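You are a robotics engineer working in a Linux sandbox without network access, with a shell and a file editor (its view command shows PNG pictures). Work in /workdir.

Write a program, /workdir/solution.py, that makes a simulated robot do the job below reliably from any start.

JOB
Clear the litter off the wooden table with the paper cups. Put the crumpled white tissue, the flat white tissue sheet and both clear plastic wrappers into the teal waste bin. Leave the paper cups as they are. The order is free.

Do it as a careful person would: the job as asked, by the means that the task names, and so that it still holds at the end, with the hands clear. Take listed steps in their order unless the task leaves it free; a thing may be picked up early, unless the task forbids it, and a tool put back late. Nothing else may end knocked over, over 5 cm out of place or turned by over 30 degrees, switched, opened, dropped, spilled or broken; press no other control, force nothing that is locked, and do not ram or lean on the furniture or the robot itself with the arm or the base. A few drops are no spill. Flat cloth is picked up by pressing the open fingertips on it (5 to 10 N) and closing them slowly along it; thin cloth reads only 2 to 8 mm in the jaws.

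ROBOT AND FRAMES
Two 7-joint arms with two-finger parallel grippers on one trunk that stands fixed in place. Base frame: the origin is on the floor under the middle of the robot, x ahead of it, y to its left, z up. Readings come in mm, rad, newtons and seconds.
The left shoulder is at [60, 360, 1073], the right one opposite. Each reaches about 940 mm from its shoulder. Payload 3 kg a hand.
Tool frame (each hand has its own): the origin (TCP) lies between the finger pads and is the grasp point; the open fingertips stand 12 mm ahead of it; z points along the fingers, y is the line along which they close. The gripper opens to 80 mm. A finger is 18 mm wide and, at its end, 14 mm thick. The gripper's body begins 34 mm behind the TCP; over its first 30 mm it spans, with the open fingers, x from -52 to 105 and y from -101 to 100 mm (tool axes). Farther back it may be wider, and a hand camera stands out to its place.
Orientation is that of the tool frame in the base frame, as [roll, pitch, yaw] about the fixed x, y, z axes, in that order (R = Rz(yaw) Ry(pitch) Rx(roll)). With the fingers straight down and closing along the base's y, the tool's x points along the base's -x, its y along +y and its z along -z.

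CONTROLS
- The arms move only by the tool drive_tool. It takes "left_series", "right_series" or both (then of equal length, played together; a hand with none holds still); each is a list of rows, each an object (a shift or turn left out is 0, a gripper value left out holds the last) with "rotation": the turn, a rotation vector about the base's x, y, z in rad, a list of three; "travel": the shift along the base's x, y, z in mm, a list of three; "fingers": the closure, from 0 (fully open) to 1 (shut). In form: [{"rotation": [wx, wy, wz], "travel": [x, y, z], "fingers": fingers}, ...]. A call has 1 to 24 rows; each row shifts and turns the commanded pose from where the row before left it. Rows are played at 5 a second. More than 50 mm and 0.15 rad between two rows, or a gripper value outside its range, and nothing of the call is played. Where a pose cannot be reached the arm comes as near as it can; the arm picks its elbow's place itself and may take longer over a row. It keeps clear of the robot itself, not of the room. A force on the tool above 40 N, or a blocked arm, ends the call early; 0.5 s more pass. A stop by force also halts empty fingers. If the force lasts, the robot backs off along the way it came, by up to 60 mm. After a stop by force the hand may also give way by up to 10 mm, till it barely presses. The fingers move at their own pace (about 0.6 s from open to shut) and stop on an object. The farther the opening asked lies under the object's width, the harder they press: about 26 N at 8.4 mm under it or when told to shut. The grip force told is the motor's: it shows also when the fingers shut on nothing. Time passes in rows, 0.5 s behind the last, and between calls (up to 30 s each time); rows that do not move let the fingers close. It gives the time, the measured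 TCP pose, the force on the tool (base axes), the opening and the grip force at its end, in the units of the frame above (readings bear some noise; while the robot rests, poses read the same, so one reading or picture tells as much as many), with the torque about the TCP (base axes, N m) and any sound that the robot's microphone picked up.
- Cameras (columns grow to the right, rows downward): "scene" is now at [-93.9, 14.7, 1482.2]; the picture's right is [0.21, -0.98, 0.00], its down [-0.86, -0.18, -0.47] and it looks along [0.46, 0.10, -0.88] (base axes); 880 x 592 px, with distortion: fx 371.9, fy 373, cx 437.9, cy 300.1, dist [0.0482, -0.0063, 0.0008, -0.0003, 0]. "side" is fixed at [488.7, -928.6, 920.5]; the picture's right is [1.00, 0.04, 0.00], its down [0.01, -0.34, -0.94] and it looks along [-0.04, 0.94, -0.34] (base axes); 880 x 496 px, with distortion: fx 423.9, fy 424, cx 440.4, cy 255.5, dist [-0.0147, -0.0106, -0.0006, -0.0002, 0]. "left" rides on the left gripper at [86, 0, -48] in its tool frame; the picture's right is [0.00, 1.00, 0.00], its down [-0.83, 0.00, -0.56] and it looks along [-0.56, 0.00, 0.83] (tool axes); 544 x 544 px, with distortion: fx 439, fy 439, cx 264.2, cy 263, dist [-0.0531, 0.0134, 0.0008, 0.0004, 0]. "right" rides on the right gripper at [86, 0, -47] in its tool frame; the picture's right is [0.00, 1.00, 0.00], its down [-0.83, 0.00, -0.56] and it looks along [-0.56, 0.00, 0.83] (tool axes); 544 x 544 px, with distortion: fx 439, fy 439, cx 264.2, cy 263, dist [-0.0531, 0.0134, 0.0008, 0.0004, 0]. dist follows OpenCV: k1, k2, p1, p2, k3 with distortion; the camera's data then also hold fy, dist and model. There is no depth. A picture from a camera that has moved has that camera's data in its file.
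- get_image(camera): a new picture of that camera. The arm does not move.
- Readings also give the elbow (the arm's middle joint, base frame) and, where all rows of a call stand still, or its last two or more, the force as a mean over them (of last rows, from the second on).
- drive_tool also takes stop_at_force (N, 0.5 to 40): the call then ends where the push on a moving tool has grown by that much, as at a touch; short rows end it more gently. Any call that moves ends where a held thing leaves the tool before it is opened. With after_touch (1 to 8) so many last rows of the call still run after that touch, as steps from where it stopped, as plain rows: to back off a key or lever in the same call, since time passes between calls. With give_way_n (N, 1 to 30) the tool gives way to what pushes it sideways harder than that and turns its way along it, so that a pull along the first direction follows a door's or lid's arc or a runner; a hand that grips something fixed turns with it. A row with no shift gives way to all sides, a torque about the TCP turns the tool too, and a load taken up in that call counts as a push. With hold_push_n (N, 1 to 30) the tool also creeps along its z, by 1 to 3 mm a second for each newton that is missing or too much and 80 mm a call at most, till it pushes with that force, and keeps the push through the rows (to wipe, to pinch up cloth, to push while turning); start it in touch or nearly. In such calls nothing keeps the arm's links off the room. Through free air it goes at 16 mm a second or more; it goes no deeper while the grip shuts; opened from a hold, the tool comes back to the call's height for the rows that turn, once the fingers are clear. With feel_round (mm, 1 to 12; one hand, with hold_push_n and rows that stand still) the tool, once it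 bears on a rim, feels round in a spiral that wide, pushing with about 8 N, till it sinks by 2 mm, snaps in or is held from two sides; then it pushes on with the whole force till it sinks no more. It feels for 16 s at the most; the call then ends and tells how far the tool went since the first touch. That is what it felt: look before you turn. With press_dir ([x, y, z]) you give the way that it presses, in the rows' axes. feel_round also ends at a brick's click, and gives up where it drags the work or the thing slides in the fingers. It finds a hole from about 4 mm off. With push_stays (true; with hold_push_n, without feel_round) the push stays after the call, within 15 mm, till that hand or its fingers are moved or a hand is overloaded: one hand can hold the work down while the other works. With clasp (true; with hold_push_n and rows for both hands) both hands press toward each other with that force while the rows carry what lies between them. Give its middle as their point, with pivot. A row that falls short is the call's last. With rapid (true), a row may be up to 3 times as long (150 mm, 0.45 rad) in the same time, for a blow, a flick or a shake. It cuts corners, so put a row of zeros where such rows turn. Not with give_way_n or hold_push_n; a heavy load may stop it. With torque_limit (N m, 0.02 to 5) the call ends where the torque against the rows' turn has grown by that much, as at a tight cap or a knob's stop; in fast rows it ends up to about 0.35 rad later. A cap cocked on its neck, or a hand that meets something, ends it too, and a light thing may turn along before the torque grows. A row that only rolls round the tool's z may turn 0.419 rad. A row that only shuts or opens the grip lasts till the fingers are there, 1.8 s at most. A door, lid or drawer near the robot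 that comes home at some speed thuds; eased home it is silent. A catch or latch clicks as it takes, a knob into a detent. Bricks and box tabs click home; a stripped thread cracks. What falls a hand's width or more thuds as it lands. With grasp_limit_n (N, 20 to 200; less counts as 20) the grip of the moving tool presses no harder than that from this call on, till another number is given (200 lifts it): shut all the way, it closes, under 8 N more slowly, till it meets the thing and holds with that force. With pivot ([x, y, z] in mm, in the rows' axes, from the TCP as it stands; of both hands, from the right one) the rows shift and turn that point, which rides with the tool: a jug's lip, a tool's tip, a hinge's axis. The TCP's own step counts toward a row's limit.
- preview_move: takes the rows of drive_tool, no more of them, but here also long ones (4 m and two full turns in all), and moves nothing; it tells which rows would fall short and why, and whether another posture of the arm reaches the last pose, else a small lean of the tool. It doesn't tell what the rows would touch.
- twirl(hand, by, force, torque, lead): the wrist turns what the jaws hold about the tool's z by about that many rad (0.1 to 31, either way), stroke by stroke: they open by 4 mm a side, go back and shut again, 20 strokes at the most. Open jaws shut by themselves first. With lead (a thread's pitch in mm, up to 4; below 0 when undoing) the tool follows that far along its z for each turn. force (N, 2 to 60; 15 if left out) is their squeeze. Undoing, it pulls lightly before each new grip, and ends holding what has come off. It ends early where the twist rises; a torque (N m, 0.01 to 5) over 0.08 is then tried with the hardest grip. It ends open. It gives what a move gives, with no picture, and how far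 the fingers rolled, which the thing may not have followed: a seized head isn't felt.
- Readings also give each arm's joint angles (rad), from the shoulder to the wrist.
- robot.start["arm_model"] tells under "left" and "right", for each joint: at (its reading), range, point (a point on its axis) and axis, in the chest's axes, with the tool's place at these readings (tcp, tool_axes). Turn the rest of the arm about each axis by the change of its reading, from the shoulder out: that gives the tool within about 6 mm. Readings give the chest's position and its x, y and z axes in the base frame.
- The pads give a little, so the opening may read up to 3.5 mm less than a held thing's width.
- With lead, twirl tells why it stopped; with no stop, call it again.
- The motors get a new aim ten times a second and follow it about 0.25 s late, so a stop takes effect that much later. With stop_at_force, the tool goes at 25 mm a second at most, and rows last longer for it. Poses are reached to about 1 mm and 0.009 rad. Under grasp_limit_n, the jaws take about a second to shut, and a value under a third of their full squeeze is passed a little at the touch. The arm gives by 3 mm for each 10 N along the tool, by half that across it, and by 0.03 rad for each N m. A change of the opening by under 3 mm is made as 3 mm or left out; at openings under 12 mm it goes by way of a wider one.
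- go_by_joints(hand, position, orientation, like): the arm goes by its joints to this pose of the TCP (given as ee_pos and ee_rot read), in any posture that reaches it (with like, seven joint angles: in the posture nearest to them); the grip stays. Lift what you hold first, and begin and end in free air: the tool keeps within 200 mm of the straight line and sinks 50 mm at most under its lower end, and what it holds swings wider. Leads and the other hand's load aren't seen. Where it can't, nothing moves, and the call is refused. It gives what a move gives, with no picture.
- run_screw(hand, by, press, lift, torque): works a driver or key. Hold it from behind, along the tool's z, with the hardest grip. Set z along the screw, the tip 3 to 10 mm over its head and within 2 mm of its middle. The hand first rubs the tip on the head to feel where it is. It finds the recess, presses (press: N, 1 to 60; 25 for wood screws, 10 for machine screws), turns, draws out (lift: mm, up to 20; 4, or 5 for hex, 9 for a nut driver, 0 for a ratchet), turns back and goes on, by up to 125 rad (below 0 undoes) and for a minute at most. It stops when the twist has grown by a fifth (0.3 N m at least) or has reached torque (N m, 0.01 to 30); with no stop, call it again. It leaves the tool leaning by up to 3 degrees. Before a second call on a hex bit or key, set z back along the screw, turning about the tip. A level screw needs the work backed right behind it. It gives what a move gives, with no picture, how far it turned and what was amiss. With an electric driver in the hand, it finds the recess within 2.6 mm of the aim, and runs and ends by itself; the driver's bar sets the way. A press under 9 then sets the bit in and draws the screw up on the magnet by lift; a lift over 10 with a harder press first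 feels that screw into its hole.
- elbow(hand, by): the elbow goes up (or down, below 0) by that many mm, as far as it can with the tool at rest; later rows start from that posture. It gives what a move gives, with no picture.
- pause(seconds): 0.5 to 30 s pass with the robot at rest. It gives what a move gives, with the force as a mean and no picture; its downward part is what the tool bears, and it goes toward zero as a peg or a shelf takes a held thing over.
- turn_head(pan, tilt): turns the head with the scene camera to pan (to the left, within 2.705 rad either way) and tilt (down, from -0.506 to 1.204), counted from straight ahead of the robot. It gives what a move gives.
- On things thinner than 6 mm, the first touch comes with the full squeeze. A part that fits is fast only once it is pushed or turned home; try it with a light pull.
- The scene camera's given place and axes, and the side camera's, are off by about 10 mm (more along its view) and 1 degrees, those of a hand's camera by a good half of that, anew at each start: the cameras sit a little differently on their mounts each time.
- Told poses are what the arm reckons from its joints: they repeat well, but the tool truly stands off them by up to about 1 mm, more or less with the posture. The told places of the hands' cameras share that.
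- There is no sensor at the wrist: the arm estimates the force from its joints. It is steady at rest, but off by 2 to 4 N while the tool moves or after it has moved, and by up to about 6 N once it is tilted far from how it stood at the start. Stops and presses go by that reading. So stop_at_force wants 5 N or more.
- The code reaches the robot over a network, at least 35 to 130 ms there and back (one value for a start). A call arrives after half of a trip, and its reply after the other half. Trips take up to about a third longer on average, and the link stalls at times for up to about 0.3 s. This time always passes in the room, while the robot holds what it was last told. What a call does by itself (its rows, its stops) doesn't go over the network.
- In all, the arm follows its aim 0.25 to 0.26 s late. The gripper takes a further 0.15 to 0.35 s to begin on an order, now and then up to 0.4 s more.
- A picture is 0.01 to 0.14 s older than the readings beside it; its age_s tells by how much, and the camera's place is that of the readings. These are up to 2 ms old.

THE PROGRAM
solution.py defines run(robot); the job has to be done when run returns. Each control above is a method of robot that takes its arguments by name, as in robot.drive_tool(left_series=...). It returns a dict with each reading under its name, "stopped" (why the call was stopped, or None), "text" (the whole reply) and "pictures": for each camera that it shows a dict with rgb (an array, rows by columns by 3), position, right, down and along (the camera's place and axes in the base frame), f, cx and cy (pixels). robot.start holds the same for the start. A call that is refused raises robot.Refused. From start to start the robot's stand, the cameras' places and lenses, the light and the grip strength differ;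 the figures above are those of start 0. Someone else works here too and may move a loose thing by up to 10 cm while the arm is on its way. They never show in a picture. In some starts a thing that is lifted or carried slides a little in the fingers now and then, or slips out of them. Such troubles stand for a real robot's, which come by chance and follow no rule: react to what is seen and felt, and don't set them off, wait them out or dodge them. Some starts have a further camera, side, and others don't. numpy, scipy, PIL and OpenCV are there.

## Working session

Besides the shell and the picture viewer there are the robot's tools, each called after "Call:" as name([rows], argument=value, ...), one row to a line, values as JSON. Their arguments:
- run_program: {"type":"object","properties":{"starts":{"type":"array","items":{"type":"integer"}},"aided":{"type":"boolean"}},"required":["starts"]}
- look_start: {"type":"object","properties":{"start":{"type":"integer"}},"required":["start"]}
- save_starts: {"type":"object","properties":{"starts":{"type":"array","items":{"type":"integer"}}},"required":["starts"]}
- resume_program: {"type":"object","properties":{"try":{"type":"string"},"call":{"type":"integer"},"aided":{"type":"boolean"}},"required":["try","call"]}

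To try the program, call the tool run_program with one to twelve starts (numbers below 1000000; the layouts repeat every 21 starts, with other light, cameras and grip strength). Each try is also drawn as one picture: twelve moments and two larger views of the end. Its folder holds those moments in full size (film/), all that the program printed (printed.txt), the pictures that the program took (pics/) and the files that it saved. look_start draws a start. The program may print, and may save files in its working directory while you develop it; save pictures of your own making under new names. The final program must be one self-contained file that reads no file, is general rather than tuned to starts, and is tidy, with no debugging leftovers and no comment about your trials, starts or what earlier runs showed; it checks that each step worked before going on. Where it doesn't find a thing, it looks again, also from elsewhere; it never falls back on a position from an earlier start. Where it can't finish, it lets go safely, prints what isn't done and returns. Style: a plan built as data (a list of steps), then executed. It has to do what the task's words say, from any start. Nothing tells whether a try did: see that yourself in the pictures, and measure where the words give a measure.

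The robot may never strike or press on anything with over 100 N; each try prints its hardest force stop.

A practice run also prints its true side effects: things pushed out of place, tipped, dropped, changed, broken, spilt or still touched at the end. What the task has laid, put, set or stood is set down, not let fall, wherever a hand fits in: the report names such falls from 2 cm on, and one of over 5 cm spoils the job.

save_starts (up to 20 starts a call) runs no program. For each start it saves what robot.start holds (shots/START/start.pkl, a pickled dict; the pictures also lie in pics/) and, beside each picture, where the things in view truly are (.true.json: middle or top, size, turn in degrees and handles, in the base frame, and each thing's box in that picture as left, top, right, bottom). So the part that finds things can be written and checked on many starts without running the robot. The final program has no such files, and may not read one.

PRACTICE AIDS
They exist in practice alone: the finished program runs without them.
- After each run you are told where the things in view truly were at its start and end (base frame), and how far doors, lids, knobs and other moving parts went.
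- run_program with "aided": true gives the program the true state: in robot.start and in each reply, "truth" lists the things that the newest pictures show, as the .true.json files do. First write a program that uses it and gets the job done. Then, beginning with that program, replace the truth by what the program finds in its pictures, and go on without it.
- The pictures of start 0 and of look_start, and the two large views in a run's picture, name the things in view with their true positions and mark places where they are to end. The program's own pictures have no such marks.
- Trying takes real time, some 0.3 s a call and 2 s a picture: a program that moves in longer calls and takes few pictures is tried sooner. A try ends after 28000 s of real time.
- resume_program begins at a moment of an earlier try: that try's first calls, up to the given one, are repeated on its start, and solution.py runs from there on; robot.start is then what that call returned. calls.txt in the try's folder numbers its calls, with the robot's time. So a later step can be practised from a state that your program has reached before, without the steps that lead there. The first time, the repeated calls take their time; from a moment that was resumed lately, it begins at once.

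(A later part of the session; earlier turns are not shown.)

```bash
cd /workdir/dev; wc -l src.py; cat src.py
```

```text
963 src.py
"""Clears the tissues and wrappers off the table with the paper cups and puts them into the teal bin.

The head camera shows roughly where the litter and the bin are. Before every pick the left hand's
camera maps the table from four sides; the left hand then takes one piece to the bin.
Lengths are in mm, angles in rad and forces in N. Places are in the robot's base frame.
"""
import itertools
from collections import Counter
from dataclasses import dataclass
from typing import Callable

import cv2
import numpy as np
from scipy import ndimage
from scipy.optimize import least_squares
from scipy.spatial.transform import Rotation

# The hand, in its tool frame.
FULL_OPENING = 80.0
FINGERTIP = 12.0
FINGER_WIDTH, FINGER_THICKNESS = 18.0, 14.0
HAND_OUTLINE = ((-32, 32, -101, 101), (-52, 105, -28, 28))  # body and camera: x from, to; y from, to
CAMERA_PLACE = np.array([86.0, 0.0, -48.0])
CAMERA_AXIS = np.array([-0.56, 0.0, 0.83])

# The robot.
REST = {"left": np.array([400.0, 420.0, 1080.0]), "right": np.array([330.0, -520.0, 1080.0])}
LEFT_SHOULDER = np.array([60.0, 360.0])
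LOOKING_REACH = 780.0
GRASP_YAWS = np.radians(np.arange(-195, 76, 15))
HEAD_POSES = ((0.1, 1.0), (0.6, 1.0), (-0.5, 1.0), (0.0, 0.7))  # pan, tilt
MAX_ROWS, ROW_TRAVEL, ROW_TURN, FEELING_TRAVEL = 24, 40.0, 0.13, 1.25

# Ways to look at a place with the hand camera: yaw, lean, distance.
TABLE_LOOKS = ((0.7, 0.2, 480), (-0.4, 0.45, 420), (-1.6, 0.15, 490), (-2.8, 0.3, 430))
BIN_LOOKS = ((0.0, 0.5, 640), (-1.6, 0.4, 760))

# Usual heights of a table and of a waste bin. They only aim the first look; both are then measured.
USUAL_TABLE, USUAL_BIN = 730.0, 300.0

HOVER, CARRY, APPROACH = 100.0, 150.0, 220.0  # heights of the TCP over the table
CELL, MAP_REACH = 1.5, 360.0
FILM_LEVEL, WHITE_LEVEL = 0.21, 0.75  # on a scale from bare wood (0) to white paper (1)
FLAT_HEIGHT, LITTER_HEIGHT = 12.0, 48.0
WRAPPER, TISSUE = "wrapper", "tissue"


class Setback(Exception):
    """A step did not work out and may be tried again."""


class Unseen(Setback):
    """The pictures from one spot were of no use."""


class NotFound(Setback):
    """A thing was not seen from anywhere."""


class Slipped(Setback):
    """What the hand held has left it where the hand is now."""


# ---------------------------------------------------------------------------------------- pictures

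class View:
    """A picture with its camera's place and lens, and its colours as shares of the camera's white.
    The mount corrects the camera's place by a shift and a turn."""

    def __init__(self, picture, white=None, mount=np.zeros(6)):
        white = white_of([picture]) if white is None else white
        axes = np.array([picture["right"], picture["down"], picture["along"]], float)
        self.origin = np.array(picture["position"], float) + mount[:3] @ axes
        self.axes = Rotation.from_rotvec(mount[3:]).as_matrix().T @ axes
        self.focal = np.array([picture["f"], picture.get("fy", picture["f"])], float)
        self.middle = np.array([picture["cx"], picture["cy"]], float)
        self.distortion = np.array(picture.get("dist", np.zeros(5)), float)
        self.grey = cv2.cvtColor(picture["rgb"], cv2.COLOR_RGB2GRAY)
        self.grain = np.tanh((blurred(self.grey, 1.2) - blurred(self.grey, 5.0)) / 3)
        self.red, self.green, self.blue = cv2.split(np.minimum(colours_of(picture) / white, 255 / white.max()))

    def wood(self):
        return (self.blue < 0.5 * self.red) & (self.green < 0.85 * self.red)

    def teal(self):
        return (self.green > 1.15 * self.red + 0.01) & (self.blue > 1.1 * self.red) & (self.blue < 1.3 * self.green)

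    def cup_print(self):
        return (self.blue > 1.26 * self.green) & (self.green < 1.2 * self.red) & (self.blue > 0.43)

    def paleness(self):
        """Low on bare wood, higher under clear film, 1 on white and grey things."""
        return self.blue / self.red

    def rays(self, pixels):
        """Unit directions of pixels in the camera's axes."""
        ideal = ((np.asarray(pixels, float) - self.middle) / self.focal).reshape(-1, 1, 2)
        flat = cv2.undistortPoints(ideal, np.eye(3), self.distortion).reshape(-1, 2)
        rays = np.c_[flat, np.ones(len(flat))]
        return rays / np.linalg.norm(rays, axis=1, keepdims=True)

    def onto(self, pixels, height):
        """Where pixels lie on the level plane at this height."""
        rays = self.rays(pixels) @ self.axes
        return self.origin[:2] + rays[:, :2] * (height - self.origin[2]) / rays[:, 2:]

    def sample(self, layer, places, height):
        """A hand picture's layer at places on a level plane; NaN out of sight and behind the open fingers."""
        local = (np.concatenate([places, np.full(places.shape[:-1] + (1,), height)], -1) - self.origin) @ self.axes.T
        x, y = np.moveaxis(local[..., :2] / np.maximum(local[..., 2:], 1.0), -1, 0)
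        k1, k2, p1, p2, k3 = self.distortion
        r2 = np.minimum(x * x + y * y, 1.5)
        gain = 1 + r2 * (k1 + r2 * (k2 + r2 * k3))
        column = (x * gain + 2 * p1 * x * y + p2 * (r2 + 2 * x * x)) * self.focal[0] + self.middle[0]
        row = (y * gain + 2 * p2 * x * y + p1 * (r2 + 2 * y * y)) * self.focal[1] + self.middle[1]
        values = ndimage.map_coordinates(layer.astype(np.float32), [row, column], order=1, cval=np.nan)
        rows, columns = layer.shape
        values[(row > 0.68 * rows) & (abs(column - columns / 2) > 0.185 * columns)] = np.nan
        return values


def blurred(image, sigma):
    return cv2.GaussianBlur(image.astype(np.float32), (0, 0), sigma)


def colours_of(picture):
    """A picture's colours, smoothed and lifted a little so that their ratios stay calm in the dark."""
    return blurred(picture["rgb"], 1.2) + 3


def white_of(pictures):
    """The colour in which a camera shows white: that of the things brightest in blue, unless overexposed."""
    colours = np.concatenate([colours_of(picture).reshape(-1, 3) for picture in pictures])
    colours = colours[colours.max(1) < 250]
    return np.median(colours[colours[:, 2] >= np.percentile(colours[:, 2], 95)], 0)


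def distance_to(mask):
    """Each cell's distance to the mask, in cells."""
    return ndimage.distance_transform_edt(~mask) if mask.any() else np.full(mask.shape, 1e3)


def grown(mask, by):
    return distance_to(mask) <= by


def shrunk(mask, by):
    return ~grown(~mask, by)


def opened(mask, by):
    return grown(shrunk(mask, by), by)


def blobs(mask, least):
    """The connected parts of a mask that have at least so many cells, the largest first."""
    labels, _ = ndimage.label(mask)
    sizes = np.bincount(labels.ravel())
    return [labels == label for label in np.argsort(-sizes) if label and sizes[label] >= least]


def pixels_of(mask):
    return np.argwhere(mask)[:, ::-1]


def convex_hull(mask):
    corners = cv2.convexHull(pixels_of(mask).astype(np.int32))
    return cv2.fillConvexPoly(np.zeros(mask.shape, np.uint8), corners, 1) > 0


def calibrate(pictures):
    """Finds how the hand camera truly sits on its mount, and the table's height, from matching features."""
    views = [View(picture) for picture in pictures]
    sift = cv2.SIFT_create(contrastThreshold=0.008)
    features = [sift.detectAndCompute(view.grey, None) for view in views]
    if min(len(points) for points, _ in features) < 10:
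        raise Unseen("the hand camera's pictures show too little")
    rays = [view.rays([point.pt for point in points]) for view, (points, _) in zip(views, features)]
    matches = [(i, j, rays[i][best.queryIdx], rays[j][best.trainIdx])
               for i, j in itertools.combinations(range(len(views)), 2)
               for best, second in cv2.BFMatcher().knnMatch(features[i][1], features[j][1], k=2)
               if best.distance < 0.75 * second.distance]
    if len(matches) < 40:
        raise Unseen("the hand camera's pictures have too little in common")
    one, other, one_ray, other_ray = map(np.array, zip(*matches))
    origins, axes = np.array([view.origin for view in views]), np.array([view.axes for view in views])

    def crossings(mount):
        """For each match: how far its two rays miss each other, at what range, and at what height."""
        turn = Rotation.from_rotvec(mount[3:])
        places = origins + mount[:3] @ axes
        a = np.einsum("nk,nkj->nj", turn.apply(one_ray), axes[one])
        b = np.einsum("nk,nkj->nj", turn.apply(other_ray), axes[other])
        normal, base = np.cross(a, b), places[other] - places[one]
        size = np.linalg.norm(normal, axis=1) + 1e-9
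        reach = np.sum(np.cross(base, b) * normal, 1) / size ** 2
        return np.sum(base * normal, 1) / size, reach, places[one, 2] + a[:, 2] * reach

    def residuals(mount, tolerance):
        gap, reach, _ = crossings(mount)
        miss = gap[likely] / reach[likely] / tolerance
        return np.r_[np.sign(miss) * np.sqrt(np.log1p(miss ** 2)), mount / spread]

    mount, spread = np.zeros(6), np.array([6, 6, 6, 0.012, 0.012, 0.012])
    gap, reach, _ = crossings(mount)
    likely = (abs(gap) < 30) & (reach > 250) & (reach < 700)
    for tolerance in (0.011, 0.0045, 0.0015):
        mount = least_squares(residuals, mount, x_scale=spread, args=(tolerance,)).x
    gap, _, heights = crossings(mount)
    heights = heights[likely & (abs(gap) < 1)]
    if len(heights) < 30:
        raise Unseen("the hand camera's pictures do not agree")
    return mount, float(np.percentile(heights, 15))


def sharpest_height(views, places, heights):
    """The height at which the views agree best on the grain at these places, and how well (up to 1)."""
    scores = []
    for height in heights:
        samples = [view.sample(view.grain, places, height) for view in views]
        agreement = []
        for a, b in itertools.combinations(samples, 2):
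            both = np.isfinite(a + b)
            if both.sum() >= 30:
                a, b = a[both], b[both]
                agreement.append(a @ b / np.sqrt((a @ a) * (b @ b) + 1e-9))
        scores.append(np.mean(agreement) if agreement else 0.0)
    return float(heights[np.argmax(scores)]), max(scores)


# --------------------------------------------------------------------------------------- the table

def table_spots(view, height):
    """From a head picture of the table with the cups: the middle of its litter, if any shows, and the
    middles of its bare parts within reach, the largest first."""
    wood, cup_print = view.wood(), view.cup_print()
    near_cups = grown(cup_print, 25)
    top = max(blobs(opened(wood, 4), 2000), key=lambda top: (top & near_cups).sum(), default=None)
    if top is None or not (top & near_cups).any():
        return None, []
    places = view.onto(pixels_of(top), height)
    places = places[np.linalg.norm(places - LEFT_SHOULDER, axis=1) < LOOKING_REACH]
    tiles, sizes = np.unique(places // 220, axis=0, return_counts=True)
    spots = [places[(places // 220 == tiles[i]).all(1)].mean(0) for i in np.argsort(-sizes) if sizes[i] > 300]

    top = ndimage.binary_propagation(top, mask=wood & grown(top, 25))
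    cups, bright = grown(cup_print, 4), 0.75 * np.median(view.red[top])
    holes = [hole for hole in blobs(ndimage.binary_fill_holes(top) & ~top, 60)
             if not (hole & cups).any() and np.median(view.red[hole]) > bright]
    middles = np.array([view.onto(pixels_of(hole), height).mean(0) for hole in holes]).reshape(-1, 2)
    middles = middles[np.linalg.norm(middles - LEFT_SHOULDER, axis=1) < LOOKING_REACH + 100]
    if not len(middles):
        return None, spots
    places = view.onto(pixels_of(np.any(holes, 0)), height)
    return places[np.linalg.norm(places - middles[0], axis=1) < 250].mean(0), spots


@dataclass(eq=False)
class Piece:
    """A piece of litter: its cells on the table map, its middle and its height over the table."""
    kind: str
    cells: np.ndarray
    middle: np.ndarray
    height: float

    @property
    def flat(self):
        return self.height < FLAT_HEIGHT


class TableMap:
    """The table top round a place, seen from above, with the litter on it and the room between the cups.

    A cell counts as covered only if no view sees bare wood there. That leaves out glare, which
    moves with the camera, and trims tall things to their outline at the height asked for.
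    """

    def __init__(self, views, middle, height):
        self.views, self.height = views, height
        self.corner = middle - MAP_REACH
        steps = np.arange(0, 2 * MAP_REACH, CELL)
        self.places = self.corner + np.stack(np.meshgrid(steps, steps, indexing="ij"), -1)
        paleness, sightings = self.section(4)
        woody = paleness[(paleness < 0.55) & (sightings > 1)]
        if woody.size < 5000:
            raise Unseen("the hand camera does not see the table")
        self.wood_paleness = np.median(woody)
        level = self.level(paleness)
        wood = (level < FILM_LEVEL) & (sightings > 1)
        expanses = blobs(opened(wood, 18 / CELL), 5000)
        if not expanses:
            raise Unseen("the hand camera does not see the table")
        self.bare = expanses[0]
        self.top = convex_hull(wood & grown(self.bare, 8 / CELL))
        self.unsure = sightings < 3
        prints = [view.sample(grown(view.cup_print(), 3), self.places, height + 40) > 0.5 for view in views]
        self.print = np.sum(prints, 0) >= 2
        self.pieces = self.find_litter(level)
        self.room = CELL * distance_to(self.find_obstacles(np.any(prints, 0)))

    def section(self, above):
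        """The least paleness that any view sees through each cell so far above the table, and how many see it."""
        samples = [view.sample(view.paleness(), self.places, self.height + above) for view in self.views]
        return np.fmin.reduce(samples), np.isfinite(samples).sum(0)

    def level(self, paleness):
        return (paleness - self.wood_paleness) / (1 - self.wood_paleness)

    def at(self, layer, places):
        """A layer of the map at these places."""
        cells = np.moveaxis((places - self.corner) / CELL, -1, 0)
        return ndimage.map_coordinates(layer, cells, order=1, mode="nearest")

    def find_litter(self, level):
        """Tissues are broad, white and low; wrappers are what else veils the wood, away from the cups."""
        inside = shrunk(self.top, 3 / CELL)
        pale = (level > WHITE_LEVEL) & inside
        broad = opened(pale, 8 / CELL)
        white, pieces = np.zeros_like(pale), []
        for cells in blobs(ndimage.binary_propagation(broad, mask=pale & grown(broad, 9 / CELL)), 750 / CELL ** 2):
            white |= cells
            if cells.sum() * CELL ** 2 > 25000 or (cells & self.print).any() or self.cut_off(cells):
                continue
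            top, agreement = sharpest_height(self.views, self.places[cells], self.height + np.arange(-6, 90, 3))
            if agreement > 0.25 and top - self.height < LITTER_HEIGHT:
                pieces += self.parted(cells) or [self.tissue(cells, top - self.height)]
< truncated lines 329-617 >
...        pictures.append(self.picture())
        return pictures


# ----------------------------------------------------------------------------------------- the job

class Job:
    """The steps of the job and what has been found out on the way."""

    def __init__(self, robot):
        self.robot = robot
        self.arm = Arm(robot, "left")
        self.white = None           # of the hand camera
        self.mount = np.zeros(6)    # of the hand camera
        self.table_height = USUAL_TABLE
        self.touch_height = None    # of the TCP with the fingertips on the table, once that has been felt
        self.spots = []             # places from which to map the table, the likeliest first
        self.focus = None           # the middle of the litter as it was last seen
        self.rim = None
        self.bin_sighting = None    # the head's pose, and where it saw the bin when the rim was measured
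        self.grasp = None           # the grasp under way
        self.missed = []            # grasps that brought nothing to the bin
        self.binned = Counter()

    @property
    def carry_height(self):
        return self.table_height + CARRY

    def make_room(self):
        for arm in (Arm(self.robot, "right"), self.arm):
            arm.move(REST[arm.side], 0.0)
        self.arm.set_opening(FULL_OPENING)

    def head_view(self, pan, tilt):
        self.robot.turn_head(pan=pan, tilt=tilt)
        return View(self.robot.get_image(camera="scene")["pictures"]["scene"])

    def free_head_view(self, pose):
        """A view of the head camera with the arm out of its way."""
        self.arm.move(REST["left"], 0.0)
        return self.head_view(*pose)

    def hand_views(self, pictures):
        return [View(picture, self.white, self.mount) for picture in pictures]

    def hand_view(self):
        return View(self.arm.picture(), self.white, self.mount)

    def find_table(self):
        litter, spots = None, []
        for pose in HEAD_POSES:
            litter, seen = table_spots(self.free_head_view(pose), self.table_height)
            if litter is not None:
                spots = [litter] + sorted(seen, key=lambda spot: np.linalg.norm(spot - litter))
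                break
            spots = spots or seen
        if not spots:
            raise NotFound("no table with paper cups is to be seen")
        self.focus, self.spots = spots[0], spots[:6]

    def measure_table(self):
        """Calibrates the hand camera over the table and measures the table's height by its grain."""
        for spot in self.spots:
            try:
                pictures = self.table_pictures(spot)
                self.white = white_of(pictures)
                self.mount, height = calibrate(pictures)
                table = TableMap(self.hand_views(pictures), spot, height)
            except Unseen:
                continue
            wood = table.places[table.bare][::4]
            height, agreement = sharpest_height(table.views, wood, height + np.arange(-20, 12))
            if agreement > 0.1:
                self.table_height = height
                return
        raise NotFound("the table's height cannot be measured")

    def table_pictures(self, spot):
        pictures = self.arm.look_at(np.r_[spot, self.table_height], TABLE_LOOKS)
        if len(pictures) < 3:
            raise Unseen("the hand cannot look there from enough sides")
        return pictures

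    def map_table(self, spot):
        table = TableMap(self.hand_views(self.table_pictures(spot)), spot, self.table_height)
        if table.pieces:
            middles = np.array([piece.middle for piece in table.pieces])
            self.focus = (middles.min(0) + middles.max(0)) / 2
        return table

    def find_bin(self):
        for pose in HEAD_POSES:
            for place in bin_places(self.free_head_view(pose)):
                self.rim = fit_rim(self.bin_views(place))
                if self.rim:
                    self.bin_sighting = pose, place
                    return
        raise NotFound("no teal bin is to be seen")

    def bin_views(self, place):
        return self.hand_views(self.arm.look_at(np.r_[place, USUAL_BIN], BIN_LOOKS))

    def bin_unmoved(self):
        """Whether the head camera still sees the bin where it did."""
        pose, place = self.bin_sighting
        return any(np.linalg.norm(now - place) < 15 for now in bin_places(self.head_view(*pose)))

    def sight_rim(self):
        """Updates the bin's place from where the hand is, and tells whether it could."""
        rim = fit_rim([self.hand_view()], self.rim)
        if rim:
            self.rim.middle = rim.middle
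        return rim is not None

    def bin_pieces(self, kind, count):
        while self.binned[kind] < count:
            self.bin_piece(self.choose_grasp(kind))

    def choose_grasp(self, kind):
        """Maps the table from one spot after the other until a piece of this kind can be grasped.
        A crumpled piece goes before a flat one, a large one before a small one."""
        waiting, mapped, complaint = [self.focus, *self.spots], [], f"no further {kind} is to be seen on the table"
        while waiting:
            spot = waiting.pop(0)
            if any(np.linalg.norm(spot - other) < 60 for other in mapped):
                continue
            mapped.append(spot)
            try:
                table = self.map_table(spot)
            except Unseen:
                continue
            for piece in sorted(table.pieces, key=lambda piece: (piece.flat, -piece.cells.sum())):
                if piece.kind == kind:
                    grasp = self.fresh_grasp(table, piece)
                    if grasp:
                        return grasp
                    waiting.insert(0, piece.middle)
                    complaint = f"the hand cannot get at a {kind}"
        raise NotFound(complaint)

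    def fresh_grasp(self, table, piece):
        """The best grasp that the arm reaches and that has not failed already, or None."""
        too_far = []
        for grasp in ranked_grasps(table, piece):
            if not any(grasp.resembles(other) for other in self.missed + too_far):
                if self.arm.reaches(np.r_[grasp.place, self.table_height + FINGERTIP], grasp.yaw):
                    return grasp
                too_far.append(grasp)
            if len(too_far) > 12:
                break
        return None

    def bin_piece(self, grasp):
        """Takes one piece from the table to the bin. One that slips out right over the bin counts as binned."""
        if not self.rim:
            self.find_bin()
        for above in (APPROACH, HOVER):
            self.arm.move(np.r_[grasp.place, self.table_height + above], grasp.yaw)
        if not grasp.table.still_shows(self.hand_view(), grasp.piece):
            raise Setback("the piece no longer lies where it was seen")
        self.grasp = grasp
        self.missed.append(grasp)
        self.pick_up(grasp)
        try:
            self.carry_to_bin(grasp.table)
        except Slipped:
            if not self.over_bin():
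                raise
        self.release()
        self.grasp, self.missed = None, []
        self.binned[grasp.piece.kind] += 1
        self.arm.move_to_height(self.carry_height)

    def pick_up(self, grasp):
        """Feels for the table, closes the fingers in the way that suits the piece, and lifts it."""
        arm = self.arm
        touch = self.touch_height or self.table_height + FINGERTIP
        arm.set_opening(grasp.grip.opening)
        arm.move(np.r_[grasp.place, touch + max(grasp.piece.height, 10) + 12], grasp.yaw, travel=20)
        if not arm.feel_down(touch - 10):
            raise Setback("the fingers did not meet the table")
        if arm.position[2] > touch + 9:
            raise Setback("a finger landed on something")
        self.touch_height = min(arm.position[2], self.touch_height or np.inf)
        self.close_fingers(grasp.grip)
        self.check_hold("the fingers closed on nothing")
        arm.move_to_height(self.carry_height, travel=15)
        self.check_hold("the piece slipped out when it was lifted")

    def close_fingers(self, grip):
        """A crumpled tissue is squeezed only until it resists. A flat one is pinched up under a light push;
        film is swept together without one, so that it does not jam under the fingertips."""
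        arm = self.arm
        if grip is ENCLOSE:
            arm.move_to_height(arm.position[2] + 3)
            for opening, rows in ((20, 4), (10, 2), (0, 1)):
                arm.set_opening(opening, rows)
                if arm.reading("grip_force") > 5:
                    break
        else:
            arm.set_opening(13, rows=11, **({"hold_push_n": 6} if grip is PINCH_UP else {}))
            arm.set_opening(0)

    def check_hold(self, complaint):
        if not self.arm.holding:
            raise Setback(complaint)

    def carry_to_bin(self, table):
        """Takes the piece over the bin and down toward it, looking at both heights whether the bin is below.
        Where the piece hides the bin from the hand camera, the head camera has to see that it has not moved."""
        self.hold_over_bin()
        if not self.sight_rim() and not self.bin_unmoved():
            self.rim = None
            raise Setback("the bin no longer stands where it was seen")
        for _ in range(3):
            self.hold_over_bin()
            self.arm.move_to_height(self.release_height(table))
            self.sight_rim()
            if self.over_bin(0.3):
                return
            self.arm.move_to_height(self.carry_height)
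        raise Setback("the hand did not get over the bin")

    def hold_over_bin(self):
        self.arm.move(np.r_[self.rim.middle, self.carry_height], 0.0, within=0.3 * self.rim.radius)
        self.check_hold("the piece slipped out on the way")

    def over_bin(self, share=0.6):
        """Whether the hand is within this share of the rim's radius from the bin's middle."""
        return bool(self.rim) and np.linalg.norm(self.arm.position[:2] - self.rim.middle) < share * self.rim.radius

    def release_height(self, table):
        """As low over the bin as the arm gets; the hand stays above the table unless it fits beside it."""
        place = self.arm.position[:2]
        if np.linalg.norm(table.places[table.top] - place, axis=1).min() < 135:
            return self.carry_height
        heights = np.arange(self.rim.height + 60, self.carry_height, 20)
        return next((z for z in heights if self.arm.reaches(np.r_[place, z - 10], 0.0)), self.carry_height)

    def release(self):
        """Opens the fingers, then shuts them once to feel that nothing has stayed on them. What has is shaken."""
        for shakes in (0, 3, 6):
            self.arm.set_opening(FULL_OPENING, rows=3)
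            self.arm.drive([{"travel": [0.0, 0.0, rise]} for rise in (70.0, 0.0, -70.0, 0.0) * shakes], rapid=True)
            self.arm.set_opening(0)
            if not self.arm.holding:
                self.arm.set_opening(FULL_OPENING)
                return
        raise Setback("the piece stays on the fingers")

    def clear_leftovers(self):
        """Looks the table over with both cameras and bins whatever still lies there."""
        for _ in range(4):
            litter, _ = table_spots(self.free_head_view(HEAD_POSES[0]), self.table_height)
            spots = self.spots[:1] if litter is None else [litter, self.spots[0]]
            piece = next((piece for spot in spots for piece in self.map_table(spot).pieces), None)
            if piece is None:
                return
            self.bin_piece(self.choose_grasp(piece.kind))
        raise Setback("litter is still on the table")

    def check_bin(self):
        if not self.rim:
            self.find_bin()
        views = self.bin_views(self.rim.middle)
        rim = fit_rim(views)
        if not rim or not rim_is_clean(views, rim):
            raise Setback("the bin's rim is not clear")

    def let_go(self):
        """Frees the hand and raises it. What it holds is first laid back where it was taken from."""
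        arm, grasp = self.arm, self.grasp
        if grasp and arm.holding:
            if np.linalg.norm(arm.position[:2] - grasp.place) > 20:
                arm.move_to_height(self.carry_height)
                arm.move(np.r_[grasp.place, self.carry_height], grasp.yaw)
            arm.move_to_height(self.table_height + FINGERTIP + 10, travel=15)
        if grasp:
            arm.set_opening(grasp.grip.opening)
        self.grasp = None
        if arm.position[2] < self.carry_height - 10:
            arm.move_to_height(self.carry_height, travel=25)
        arm.set_opening(FULL_OPENING)

    def withdraw(self):
        self.let_go()
        self.arm.move(REST["left"], 0.0)


# ---------------------------------------------------------------------------------------- the plan

@dataclass(frozen=True)
class Step:
    """What to do, how often to try it, and whether the later steps depend on it."""
    task: str
    action: Callable
    arguments: tuple = ()
    tries: int = 3
    vital: bool = False


# The wrappers go first because film that lies on a tissue cannot be told from it.
PLAN = [
    Step("move the arms out of the head camera's way", Job.make_room, vital=True),
    Step("find the table with the cups", Job.find_table, vital=True),
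    Step("measure the table", Job.measure_table, vital=True),
    Step("find the bin", Job.find_bin, vital=True),
    Step("put both wrappers into the bin", Job.bin_pieces, (WRAPPER, 2), tries=8),
    Step("put the crumpled and the flat tissue into the bin", Job.bin_pieces, (TISSUE, 2), tries=8),
    Step("make sure that no litter is left on the table", Job.clear_leftovers),
    Step("make sure that nothing hangs on the bin's rim", Job.check_bin, tries=2),
]
LAST_STEP = Step("draw the hand back", Job.withdraw)


def execute(job, step):
    """Carries out a step, freeing the hand after trouble of any kind, and tells whether it worked."""
    for _ in range(step.tries):
        try:
            step.action(job, *step.arguments)
            print(f"Done: {step.task}.")
            return True
        except Exception as trouble:
            print(f"Setback ({step.task}): {trouble}.")
            try:
                job.let_go()
            except (Setback, job.robot.Refused) as hindrance:
                print(f"Setback (let go): {hindrance}.")
            if isinstance(trouble, NotFound):
                break
    return False


def run(robot):
    job = Job(robot)
    undone = []
    for index, step in enumerate(PLAN):
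        if execute(job, step):
            continue
        if step.vital:
            undone = PLAN[index:]
            break
        undone.append(step)
    else:
        undone = [step for step in undone if not execute(job, step)]
    if not execute(job, LAST_STEP):
        undone.append(LAST_STEP)
    for step in undone:
        print(f"Not done: {step.task}.")
```

```bash
cd /workdir/dev; cat shim.py; echo ------; cat exp4.py; echo ------; cat faults.py; ls ../; ls ../runs | tail -5
```

```text
# ---- development shim
import pickle as _pk, time as _t
_LOG=open('log.txt','w');_J=open('joints.txt','w')
def _log(*a): print(*a,file=_LOG,flush=True)
_d=Arm.drive
def _drive(s,rows,**o):
    r=_d(s,rows,**o);_log(s.side[0],s.state['clock'],len(rows),o,s.position,round(s.yaw,2),'F',s.reading('wrist_force'),'w',s.reading('gripper_width'),s.reading('grip_force'),r,s.state.get('sound',''));print(s.side[0],s.state['clock'],s.position.round(),round(s.yaw,2),np.round(s.reading('joint angles'),2).tolist(),np.round(s.reading('elbow')).tolist(),file=_J,flush=True);return r
Arm.drive=_drive
_r=Arm.reaches
def _reaches(s,p,y,l=0.):
    t=s.robot.preview_move(**{s.side+'_series':s.rows_to(p,y,l,most=24)})['text'];ok='would fall short' not in t
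    _log('  preview',np.round(p),round(y,2),l,ok,t[:160].replace('\n',' '));return ok
Arm.reaches=_reaches
_n=[0]
_i=TableMap.__init__
def _init(s,*a):
    _i(s,*a);_log('MAP',np.round(a[1]),s.height,[(p.kind[0],p.middle.round().tolist(),int(p.height),int(p.cells.sum()*2.25)) for p in s.pieces])
TableMap.__init__=_init
_c=Job.choose_grasp
def _choose(s,k):
    g=_c(s,k);_log('GRASP',g.piece.kind,g.place.round(),round(g.yaw,2),g.grip.opening);_n[0]+=1
    T=g.table;lv=T.level(T.section(2)[0])
    _pk.dump(dict(level=lv.astype(np.float16),room=T.room==0,top=T.top,unsure=T.unsure,corner=T.corner,pieces=[(p.kind,p.flat,p.cells) for p in T.pieces],grasp=(g.place,g.yaw,g.grip.opening)),open(f'g{_n[0]:02d}.pkl','wb'));return g
Job.choose_grasp=_choose
_s=TableMap.still_shows
def _still(s,v,p):
    l=s.level(v.sample(v.paleness(),s.places[shrunk(p.cells,2)],s.height+p.height/2));r=_s(s,v,p)
    _log('STILL',r,np.isfinite(l).mean().round(2),np.nanpercentile(l,[2,15,50]).round(2));return r
TableMap.still_shows=_still
_f=fit_rim
def fit_rim(v,k=None):
    r=_f(v,k);_log('RIM',r);return r
_cal=calibrate
def calibrate(p):
    r=_cal(p);_log('CAL',r[0][:3].round(1),np.degrees(r[0][3:]).round(2),r[1]);return r
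_sh=sharpest_height
def sharpest_height(v,p,h):
    r=_sh(v,p,h);_log('  sharp',len(p),np.round(r,2));return r
_sr=Job.sight_rim
def _sight(s):
    if s.arm.position[2]>800:
        pose,place=s.bin_sighting;_log('HEAD',[np.round(p-place,1).tolist() for p in bin_places(s.head_view(*pose))])
    return _sr(s)
Job.sight_rim=_sight
------

_run=run
def run(robot):
    global LAST_STEP
    def search(job):
        for k in range(2):
            try: job.choose_grasp(TISSUE)
            except Setback as e: print(e)
    PLAN.append(Step('search',search))
    _run(robot)
------

_rng=[None];_cnt=Counter()
_bp=Job.bin_piece;_cb=Job.carry_to_bin
def _name(g): return g.piece.kind if g.piece.flat else 'wad'
def _bin_piece(s,g):
    if _rng[0] is None: _rng[0]=np.random.default_rng(int(abs(s.robot.start['left_ee_pos'][0])*10))
    r=_rng[0];key=(g.piece.kind,s.binned[g.piece.kind]);_cnt[key]+=1
    s.fault=r.choice(['move','lift','carry','bin']) if _cnt[key]==1 else None
    _log('FAULT',key,s.fault)
    if s.fault=='move':
        a=s.arm
        for above in (APPROACH,HOVER): a.move(np.r_[g.place,s.table_height+above],g.yaw)
        s.pick_up(g)
        for _ in range(200):
            t=r.uniform(0,6.3);q=g.place+r.uniform(50,100)*np.array([np.cos(t),np.sin(t)])
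            if g.table.at(g.table.room,q[None])[0]>110 and g.table.at(CELL*distance_to(~g.table.top),q[None])[0]>55: break
        a.move(np.r_[q,s.carry_height],g.yaw)
        try: a.move_to_height(s.table_height+30,travel=15)
        except Setback as e: _log('inj',e)
        a.set_opening(80,rows=3);a.move_to_height(s.table_height+APPROACH)
    return _bp(s,g)
def _carry(s,table):
    a=s.arm;r=_rng[0]
    if s.fault in('lift','carry'):
        if s.fault=='carry':
            p=a.position[:2];d=s.rim.middle-p;d/=np.linalg.norm(d);on=CELL*distance_to(~table.top)
            ok=[t for t in range(0,300,10) if table.at(on,(p+d*t)[None])[0]>45] or [0]
            a.move(np.r_[p+d*r.choice(ok),s.carry_height],a.yaw)
        a.set_opening(70);a.set_opening(0)
    if s.fault=='bin':
        t=r.uniform(-1,2.2);d=100*np.array([np.cos(t),np.sin(t)])*[1,-1 if t<0 else .4];s.rim.middle=s.rim.middle+d;s.bin_sighting=s.bin_sighting[0],s.bin_sighting[1]+d
    return _cb(s,table)
Job.bin_piece=_bin_piece;Job.carry_to_bin=_carry
dev
pics
runs
shots
solution.py
start0
017_start218
018_start215
019_start215
020_start211
020_start215
```

```bash
cd /workdir/dev; sed -n 325,622p src.py
```

```text
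            if agreement > 0.25 and top - self.height < LITTER_HEIGHT:
                pieces += self.parted(cells) or [self.tissue(cells, top - self.height)]
        tissues = self.cells_of(pieces)
        near_cups = grown(white & ~tissues | self.print, 12 / CELL)
        film = opened((level > FILM_LEVEL) & inside & ~grown(white | tissues, 4 / CELL), 2 / CELL)
        for cells in blobs(film, 150 / CELL ** 2):
            distinct = np.percentile(level[cells], 75) > 1.5 * FILM_LEVEL
            on_table = self.top[grown(cells, 9 / CELL)].mean() > 0.8
            if distinct and on_table and near_cups[cells].mean() < 0.3 and not self.cut_off(cells):
                pieces.append(Piece(WRAPPER, cells, self.places[cells].mean(0), 0.0))
        return pieces

    def cells_of(self, pieces):
        return np.any([np.zeros_like(self.top), *(piece.cells for piece in pieces)], 0)

    def cut_off(self, cells):
        return (grown(cells, 4) & self.unsure).any()

    def relief(self, cells):
        """For each of these cells, the height over the table at which the views agree best on the grain round it."""
        heights, scores = np.arange(0, LITTER_HEIGHT, 3), []
        grains = np.zeros((len(self.views), *cells.shape))
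        for above in heights:
            samples = [view.sample(view.grain, self.places[cells], self.height + above) for view in self.views]
            grains[:, cells] = np.nan_to_num(samples)
            scores.append(blurred(grains.sum(0) ** 2, 8) / (blurred((grains ** 2).sum(0), 8) + 1e-3))
        return heights[np.argmax(scores, 0)] * cells

    def parted(self, cells):
        """The crumpled and the flat tissue if these cells are the two lying together, else nothing."""
        relief = self.relief(cells)
        lumps, flats = (blobs(opened(part & cells, 9 / CELL), 2500 / CELL ** 2)
                        for part in (relief >= FLAT_HEIGHT, relief < FLAT_HEIGHT))
        if not lumps or not flats:
            return []
        return [Piece(TISSUE, part, self.places[part].mean(0), np.median(relief[part]))
                for part in (lumps[0], flats[0])]

    def tissue(self, cells, height):
        """A tissue with its widest outline, which on a crumpled one lies above the table."""
        near = grown(cells, 8) & shrunk(self.top, 2)
        for above in np.arange(7, 0.7 * height, 5):
            section = opened((self.level(self.section(above)[0]) > WHITE_LEVEL) & near, 2)
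            cells = cells | ndimage.binary_propagation(cells & section, mask=section)
        return Piece(TISSUE, cells, self.places[cells].mean(0), height)

    def find_obstacles(self, prints):
        """What may stand as high as the hand's body: cups, other things on the table, and all that is unseen."""
        litter = grown(self.cells_of(self.pieces), 10 / CELL)
        suspect = (grown(prints, 70 / CELL) | shrunk(self.top, 45 / CELL)) & ~litter
        obstacles = np.zeros_like(self.top)
        for above in (35, 50, 65):
            paleness, sightings = self.section(above)
            obstacles |= (self.level(paleness) > 0.5) & suspect | (sightings == 0)
        return opened(obstacles, 3)

    def still_shows(self, view, piece):
        """Whether a newer, closer view has the piece where the map has it, give or take a few mm."""
        paleness = cv2.dilate(view.paleness(), np.ones((11, 11), np.uint8))
        samples = [view.sample(paleness, self.places[piece.cells], self.height + piece.height / 2 + above)
                   for above in (0, 5, 10)]
        level = self.level(np.fmax.reduce(samples))
        level = level[np.isfinite(level)]
        return level.size > 20 and np.mean(level > (WHITE_LEVEL if piece.kind == TISSUE else FILM_LEVEL)) > 0.88


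# ------------------------------------------------------------------------------------------ grasps

@dataclass(frozen=True)
class Grip:
    """How to take a piece: the opening, how much of the piece should lie between the fingers, and how
    far beside its outline (below 0: within it) they should land."""
    opening: float
    bite: float
    beside: float


SWEEP_UP, PINCH_UP, ENCLOSE = Grip(64, 32, 9), Grip(60, 60, -12), Grip(FULL_OPENING, 60, 4)


@dataclass(eq=False)
class Grasp:
    table: TableMap
    piece: Piece
    place: np.ndarray
    yaw: float
    grip: Grip

    def resembles(self, other):
        return np.linalg.norm(self.place - other.place) < 12 and abs(np.sin(self.yaw - other.yaw)) < 0.3


def patch(x_from, x_to, y_from, y_to, step):
    """Points that cover a rectangle, its edges included."""
    xs, ys = (np.linspace(a, b, int((b - a) / step) + 2) for a, b in ((x_from, x_to), (y_from, y_to)))
    return np.array(list(itertools.product(xs, ys)))


def ranked_grasps(table, piece):
    """Grasps from above that keep the hand off the cups and the fingers off other litter, the best first."""
    grip = SWEEP_UP if piece.kind == WRAPPER else PINCH_UP if piece.flat else ENCLOSE
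    half, side = grip.opening / 2, FINGER_WIDTH / 2
    finger = patch(-side, side, half, half + FINGER_THICKNESS, 5)
    fingers, jaws = np.r_[finger, -finger], patch(-side - 4, side + 4, -half, half, 5)
    hand = np.concatenate([patch(*outline, 12) for outline in HAND_OUTLINE])

    outside = CELL * (distance_to(piece.cells) - distance_to(~piece.cells))
    apart = CELL * distance_to(table.cells_of(other for other in table.pieces if other is not piece))
    on_top = CELL * distance_to(~table.top)
    places = table.places[::2, ::2][piece.cells[::2, ::2]]
    scored = []
    for yaw in GRASP_YAWS:
        axes = pointing(yaw).as_matrix()[:2, :2].T

        def under(layer, points):
            return table.at(layer, places[:, None] + points @ axes)

        caught = grip.opening * (under(outside, jaws) < 0).mean(1)
        landing = (np.sign(grip.beside) * under(outside, fingers)).min(1)
        room = under(table.room, hand).min(1)
        footing = under(on_top, fingers)
        score = (np.minimum(caught, grip.bite) + 3 * np.minimum(landing, abs(grip.beside))
                 + 2 * np.minimum(under(apart, np.r_[fingers, jaws]).min(1), 14) + np.minimum(room, 30)
                 - 0.3 * np.linalg.norm(places - piece.middle, axis=1) - 1.5 * abs(yaw + 0.8))
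        possible = (room > 6) & (caught > 4) & ((footing.min(1) if piece.flat else footing.max(1)) > 4)
        scored += [(score[i], Grasp(table, piece, places[i], yaw, grip)) for i in np.flatnonzero(possible)]
    return [grasp for _, grasp in sorted(scored, key=lambda entry: -entry[0])]


# ----------------------------------------------------------------------------------------- the bin

@dataclass
class Rim:
    middle: np.ndarray
    height: float
    radius: float


def bin_places(view):
    """Roughly where a head picture shows the largest teal things."""
    parts = blobs(grown(opened(view.teal(), 1), 2), 300)[:2]
    return [view.onto(pixels_of(convex_hull(part)), USUAL_BIN).mean(0) for part in parts]


def rim_pixels(view):
    """Pixels on the outer outline of the teal bin, without those at the picture's border."""
    parts = blobs(grown(opened(view.teal(), 1), 8), 1500)
    if not parts:
        return np.empty((0, 2))
    teal = opened(view.teal(), 1) & parts[0]
    outline = teal & ~shrunk(convex_hull(teal), 1.5)
    outline[:4], outline[-4:], outline[:, :4], outline[:, -4:] = False, False, False, False
    return pixels_of(outline)


def fit_rim(views, known=None):
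    """The bin's round rim as the views show it, or None. One view is enough if its radius is known."""
    outlines = [(view, pixels) for view, pixels in zip(views, map(rim_pixels, views)) if len(pixels) > 60]
    if len(outlines) < (1 if known else 2):
        return None

    def outline_at(height):
        return np.concatenate([view.onto(pixels, height) for view, pixels in outlines])

    def rim_of(values):
        return Rim(values[:2], values[2], known.radius if known else values[3])

    def misses(values):
        rim = rim_of(values)
        return np.linalg.norm(outline_at(rim.height) - rim.middle, axis=1) / rim.radius - 1

    if known:
        guess = np.r_[known.middle, known.height]
    else:
        outline = outline_at(USUAL_BIN)
        guess = np.r_[outline.mean(0), USUAL_BIN, np.linalg.norm(outline - outline.mean(0), axis=1).mean()]
    rough = least_squares(misses, guess, loss="soft_l1", f_scale=0.03)
    fit = least_squares(misses, rough.x, loss="cauchy", f_scale=0.02)
    rim, on_rim = rim_of(fit.x), abs(fit.fun) < 0.05
    bearings = np.arctan2(*(outline_at(rim.height) - rim.middle)[on_rim].T)
    sectors = len(np.unique(bearings // np.radians(15)))
    plausible = abs(rim.height - known.height) < 40 if known else 70 < rim.radius < 300 and rim.height > 80
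    return rim if plausible and on_rim.mean() > 0.6 and sectors >= 6 else None


def rim_is_clean(views, rim):
    """Whether nothing pale hangs over the rim. Such a thing would show at the same place in all views."""
    bearings = np.radians(np.arange(0, 360, 2))
    ring = rim.middle + 0.88 * rim.radius * np.c_[np.cos(bearings), np.sin(bearings)]
    pale = [view.sample(~view.teal() & (view.red > 0.3), ring, rim.height) > 0.5 for view in views]
    return np.all(pale, 0).sum() < 4


# ----------------------------------------------------------------------------------------- the arm

def pointing(yaw, lean=0.0):
    """The tool with its fingers down, leaned about the line along which they close and turned about the vertical."""
    return Rotation.from_euler("ZY", [yaw, lean]) * Rotation.from_matrix(np.diag([-1.0, 1.0, -1.0]))


class Arm:
    def __init__(self, robot, side):
        self.robot, self.side = robot, side
        self.state = robot.start
        self.yaw = 0.0

    def reading(self, name):
        return self.state[f"{self.side}_{name}"]

    @property
    def position(self):
        return np.array(self.reading("ee_pos"), float)

    @property
    def rotation(self):
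        return Rotation.from_euler("xyz", self.reading("ee_rot"))

    @property
    def holding(self):
        """Whether something thin keeps the shut fingers apart, or something thick resists them."""
        width = self.reading("gripper_width")
        return width > 0.6 and (width < 5 or self.reading("grip_force") > 1.5)

    def drive(self, rows, **options):
        """Plays the rows and tells why they were stopped, if they were."""
        for first in range(0, len(rows), MAX_ROWS):
            self.state = self.robot.drive_tool(**{f"{self.side}_series": rows[first:first + MAX_ROWS]}, **options)
            closing = self.rotation.apply([0, 1, 0])
            self.yaw += (np.arctan2(-closing[0], closing[1]) - self.yaw + np.pi) % (2 * np.pi) - np.pi
            if self.state["stopped"]:
                return self.state["stopped"]
        return None

    def rows_to(self, position, yaw, lean, travel=ROW_TRAVEL, most=1000):
        """Rows along a straight line on which yaw and lean change evenly, so that the wrist never winds up."""
        rotation = self.rotation
        fingers = Rotation.from_euler("z", -self.yaw).apply(rotation.apply([0, 0, 1]))
        angles = np.array([self.yaw, np.arctan2(-fingers[0], -fingers[2])])
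        askew = (rotation * pointing(*angles).inv()).as_rotvec()
        shift, turn = np.asarray(position, float) - self.position, np.array([yaw, lean]) - angles
        needed = max(np.linalg.norm(shift) / travel, (np.linalg.norm(turn) + np.linalg.norm(askew)) / ROW_TURN)
        count = min(int(needed) + 1, most)
        rows = []
        for share in np.arange(1, count + 1) / count:
            after = Rotation.from_rotvec(askew * (1 - share)) * pointing(*(angles + turn * share))
            rows.append({"travel": (shift / count).tolist(), "rotation": (after * rotation.inv()).as_rotvec().tolist()})
            rotation = after
        return rows

    def reaches(self, position, yaw, lean=0.0):
        rows = self.rows_to(position, yaw, lean, most=MAX_ROWS)
        return "would fall short" not in self.robot.preview_move(**{f"{self.side}_series": rows})["text"]

    def move(self, position, yaw, lean=0.0, travel=ROW_TRAVEL, within=10.0):
        """Goes to a pose. A stop for a lost load is passed over while the fingers still feel the load."""
        for _ in range(3):
            stopped = self.drive(self.rows_to(position, yaw, lean, travel))
            if "left the tool" not in (stopped or ""):
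                break
            if not self.holding:
                raise Slipped("the piece slipped out of the fingers")
        if stopped or np.linalg.norm(self.position - position) > within:
            raise Setback(stopped or "the arm did not get to its place")

    def move_to_height(self, height, travel=ROW_TRAVEL):
        self.move(np.r_[self.position[:2], height], self.yaw, travel=travel)

    def set_opening(self, opening, rows=1, **options):
        """Opens or closes the fingers evenly over so many rows and lets them arrive."""
        closures = 1 - np.linspace(self.reading("gripper_width"), opening, rows + 1)[1:] / FULL_OPENING
        return self.drive([{"fingers": float(np.clip(c, 0, 1))} for c in closures] + [{}, {}], **options)

    def feel_down(self, lowest):
        """Goes down slowly and tells whether the fingers touched something."""
        rows = [{"travel": [0.0, 0.0, -FEELING_TRAVEL]}] * int((self.position[2] - lowest) / FEELING_TRAVEL + 1)
        return bool(self.drive(rows, stop_at_force=5))

    def picture(self):
        return self.robot.get_image(camera=self.side)["pictures"][self.side]

    def look_at(self, target, looks):
        """Pictures of a place, one for each way to look that can be reached, if need be from nearer the shoulder."""
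        inward = np.r_[LEFT_SHOULDER - target[:2], 0.0] / np.linalg.norm(LEFT_SHOULDER - target[:2])
        pictures = []
        for yaw, lean, distance in looks:
            ideal = target - pointing(yaw, lean).apply(CAMERA_PLACE + distance * CAMERA_AXIS)
            places = (ideal + shift * inward for shift in (0, 60, -60, 120, -120, 180))
            place = next((place for place in places if self.reaches(place, yaw, lean)), None)
            if place is not None:
                self.move(place, yaw, lean)
                pictures.append(self.picture())
        return pictures


# ----------------------------------------------------------------------------------------- the job

class Job:
    """The steps of the job and what has been found out on the way."""
```

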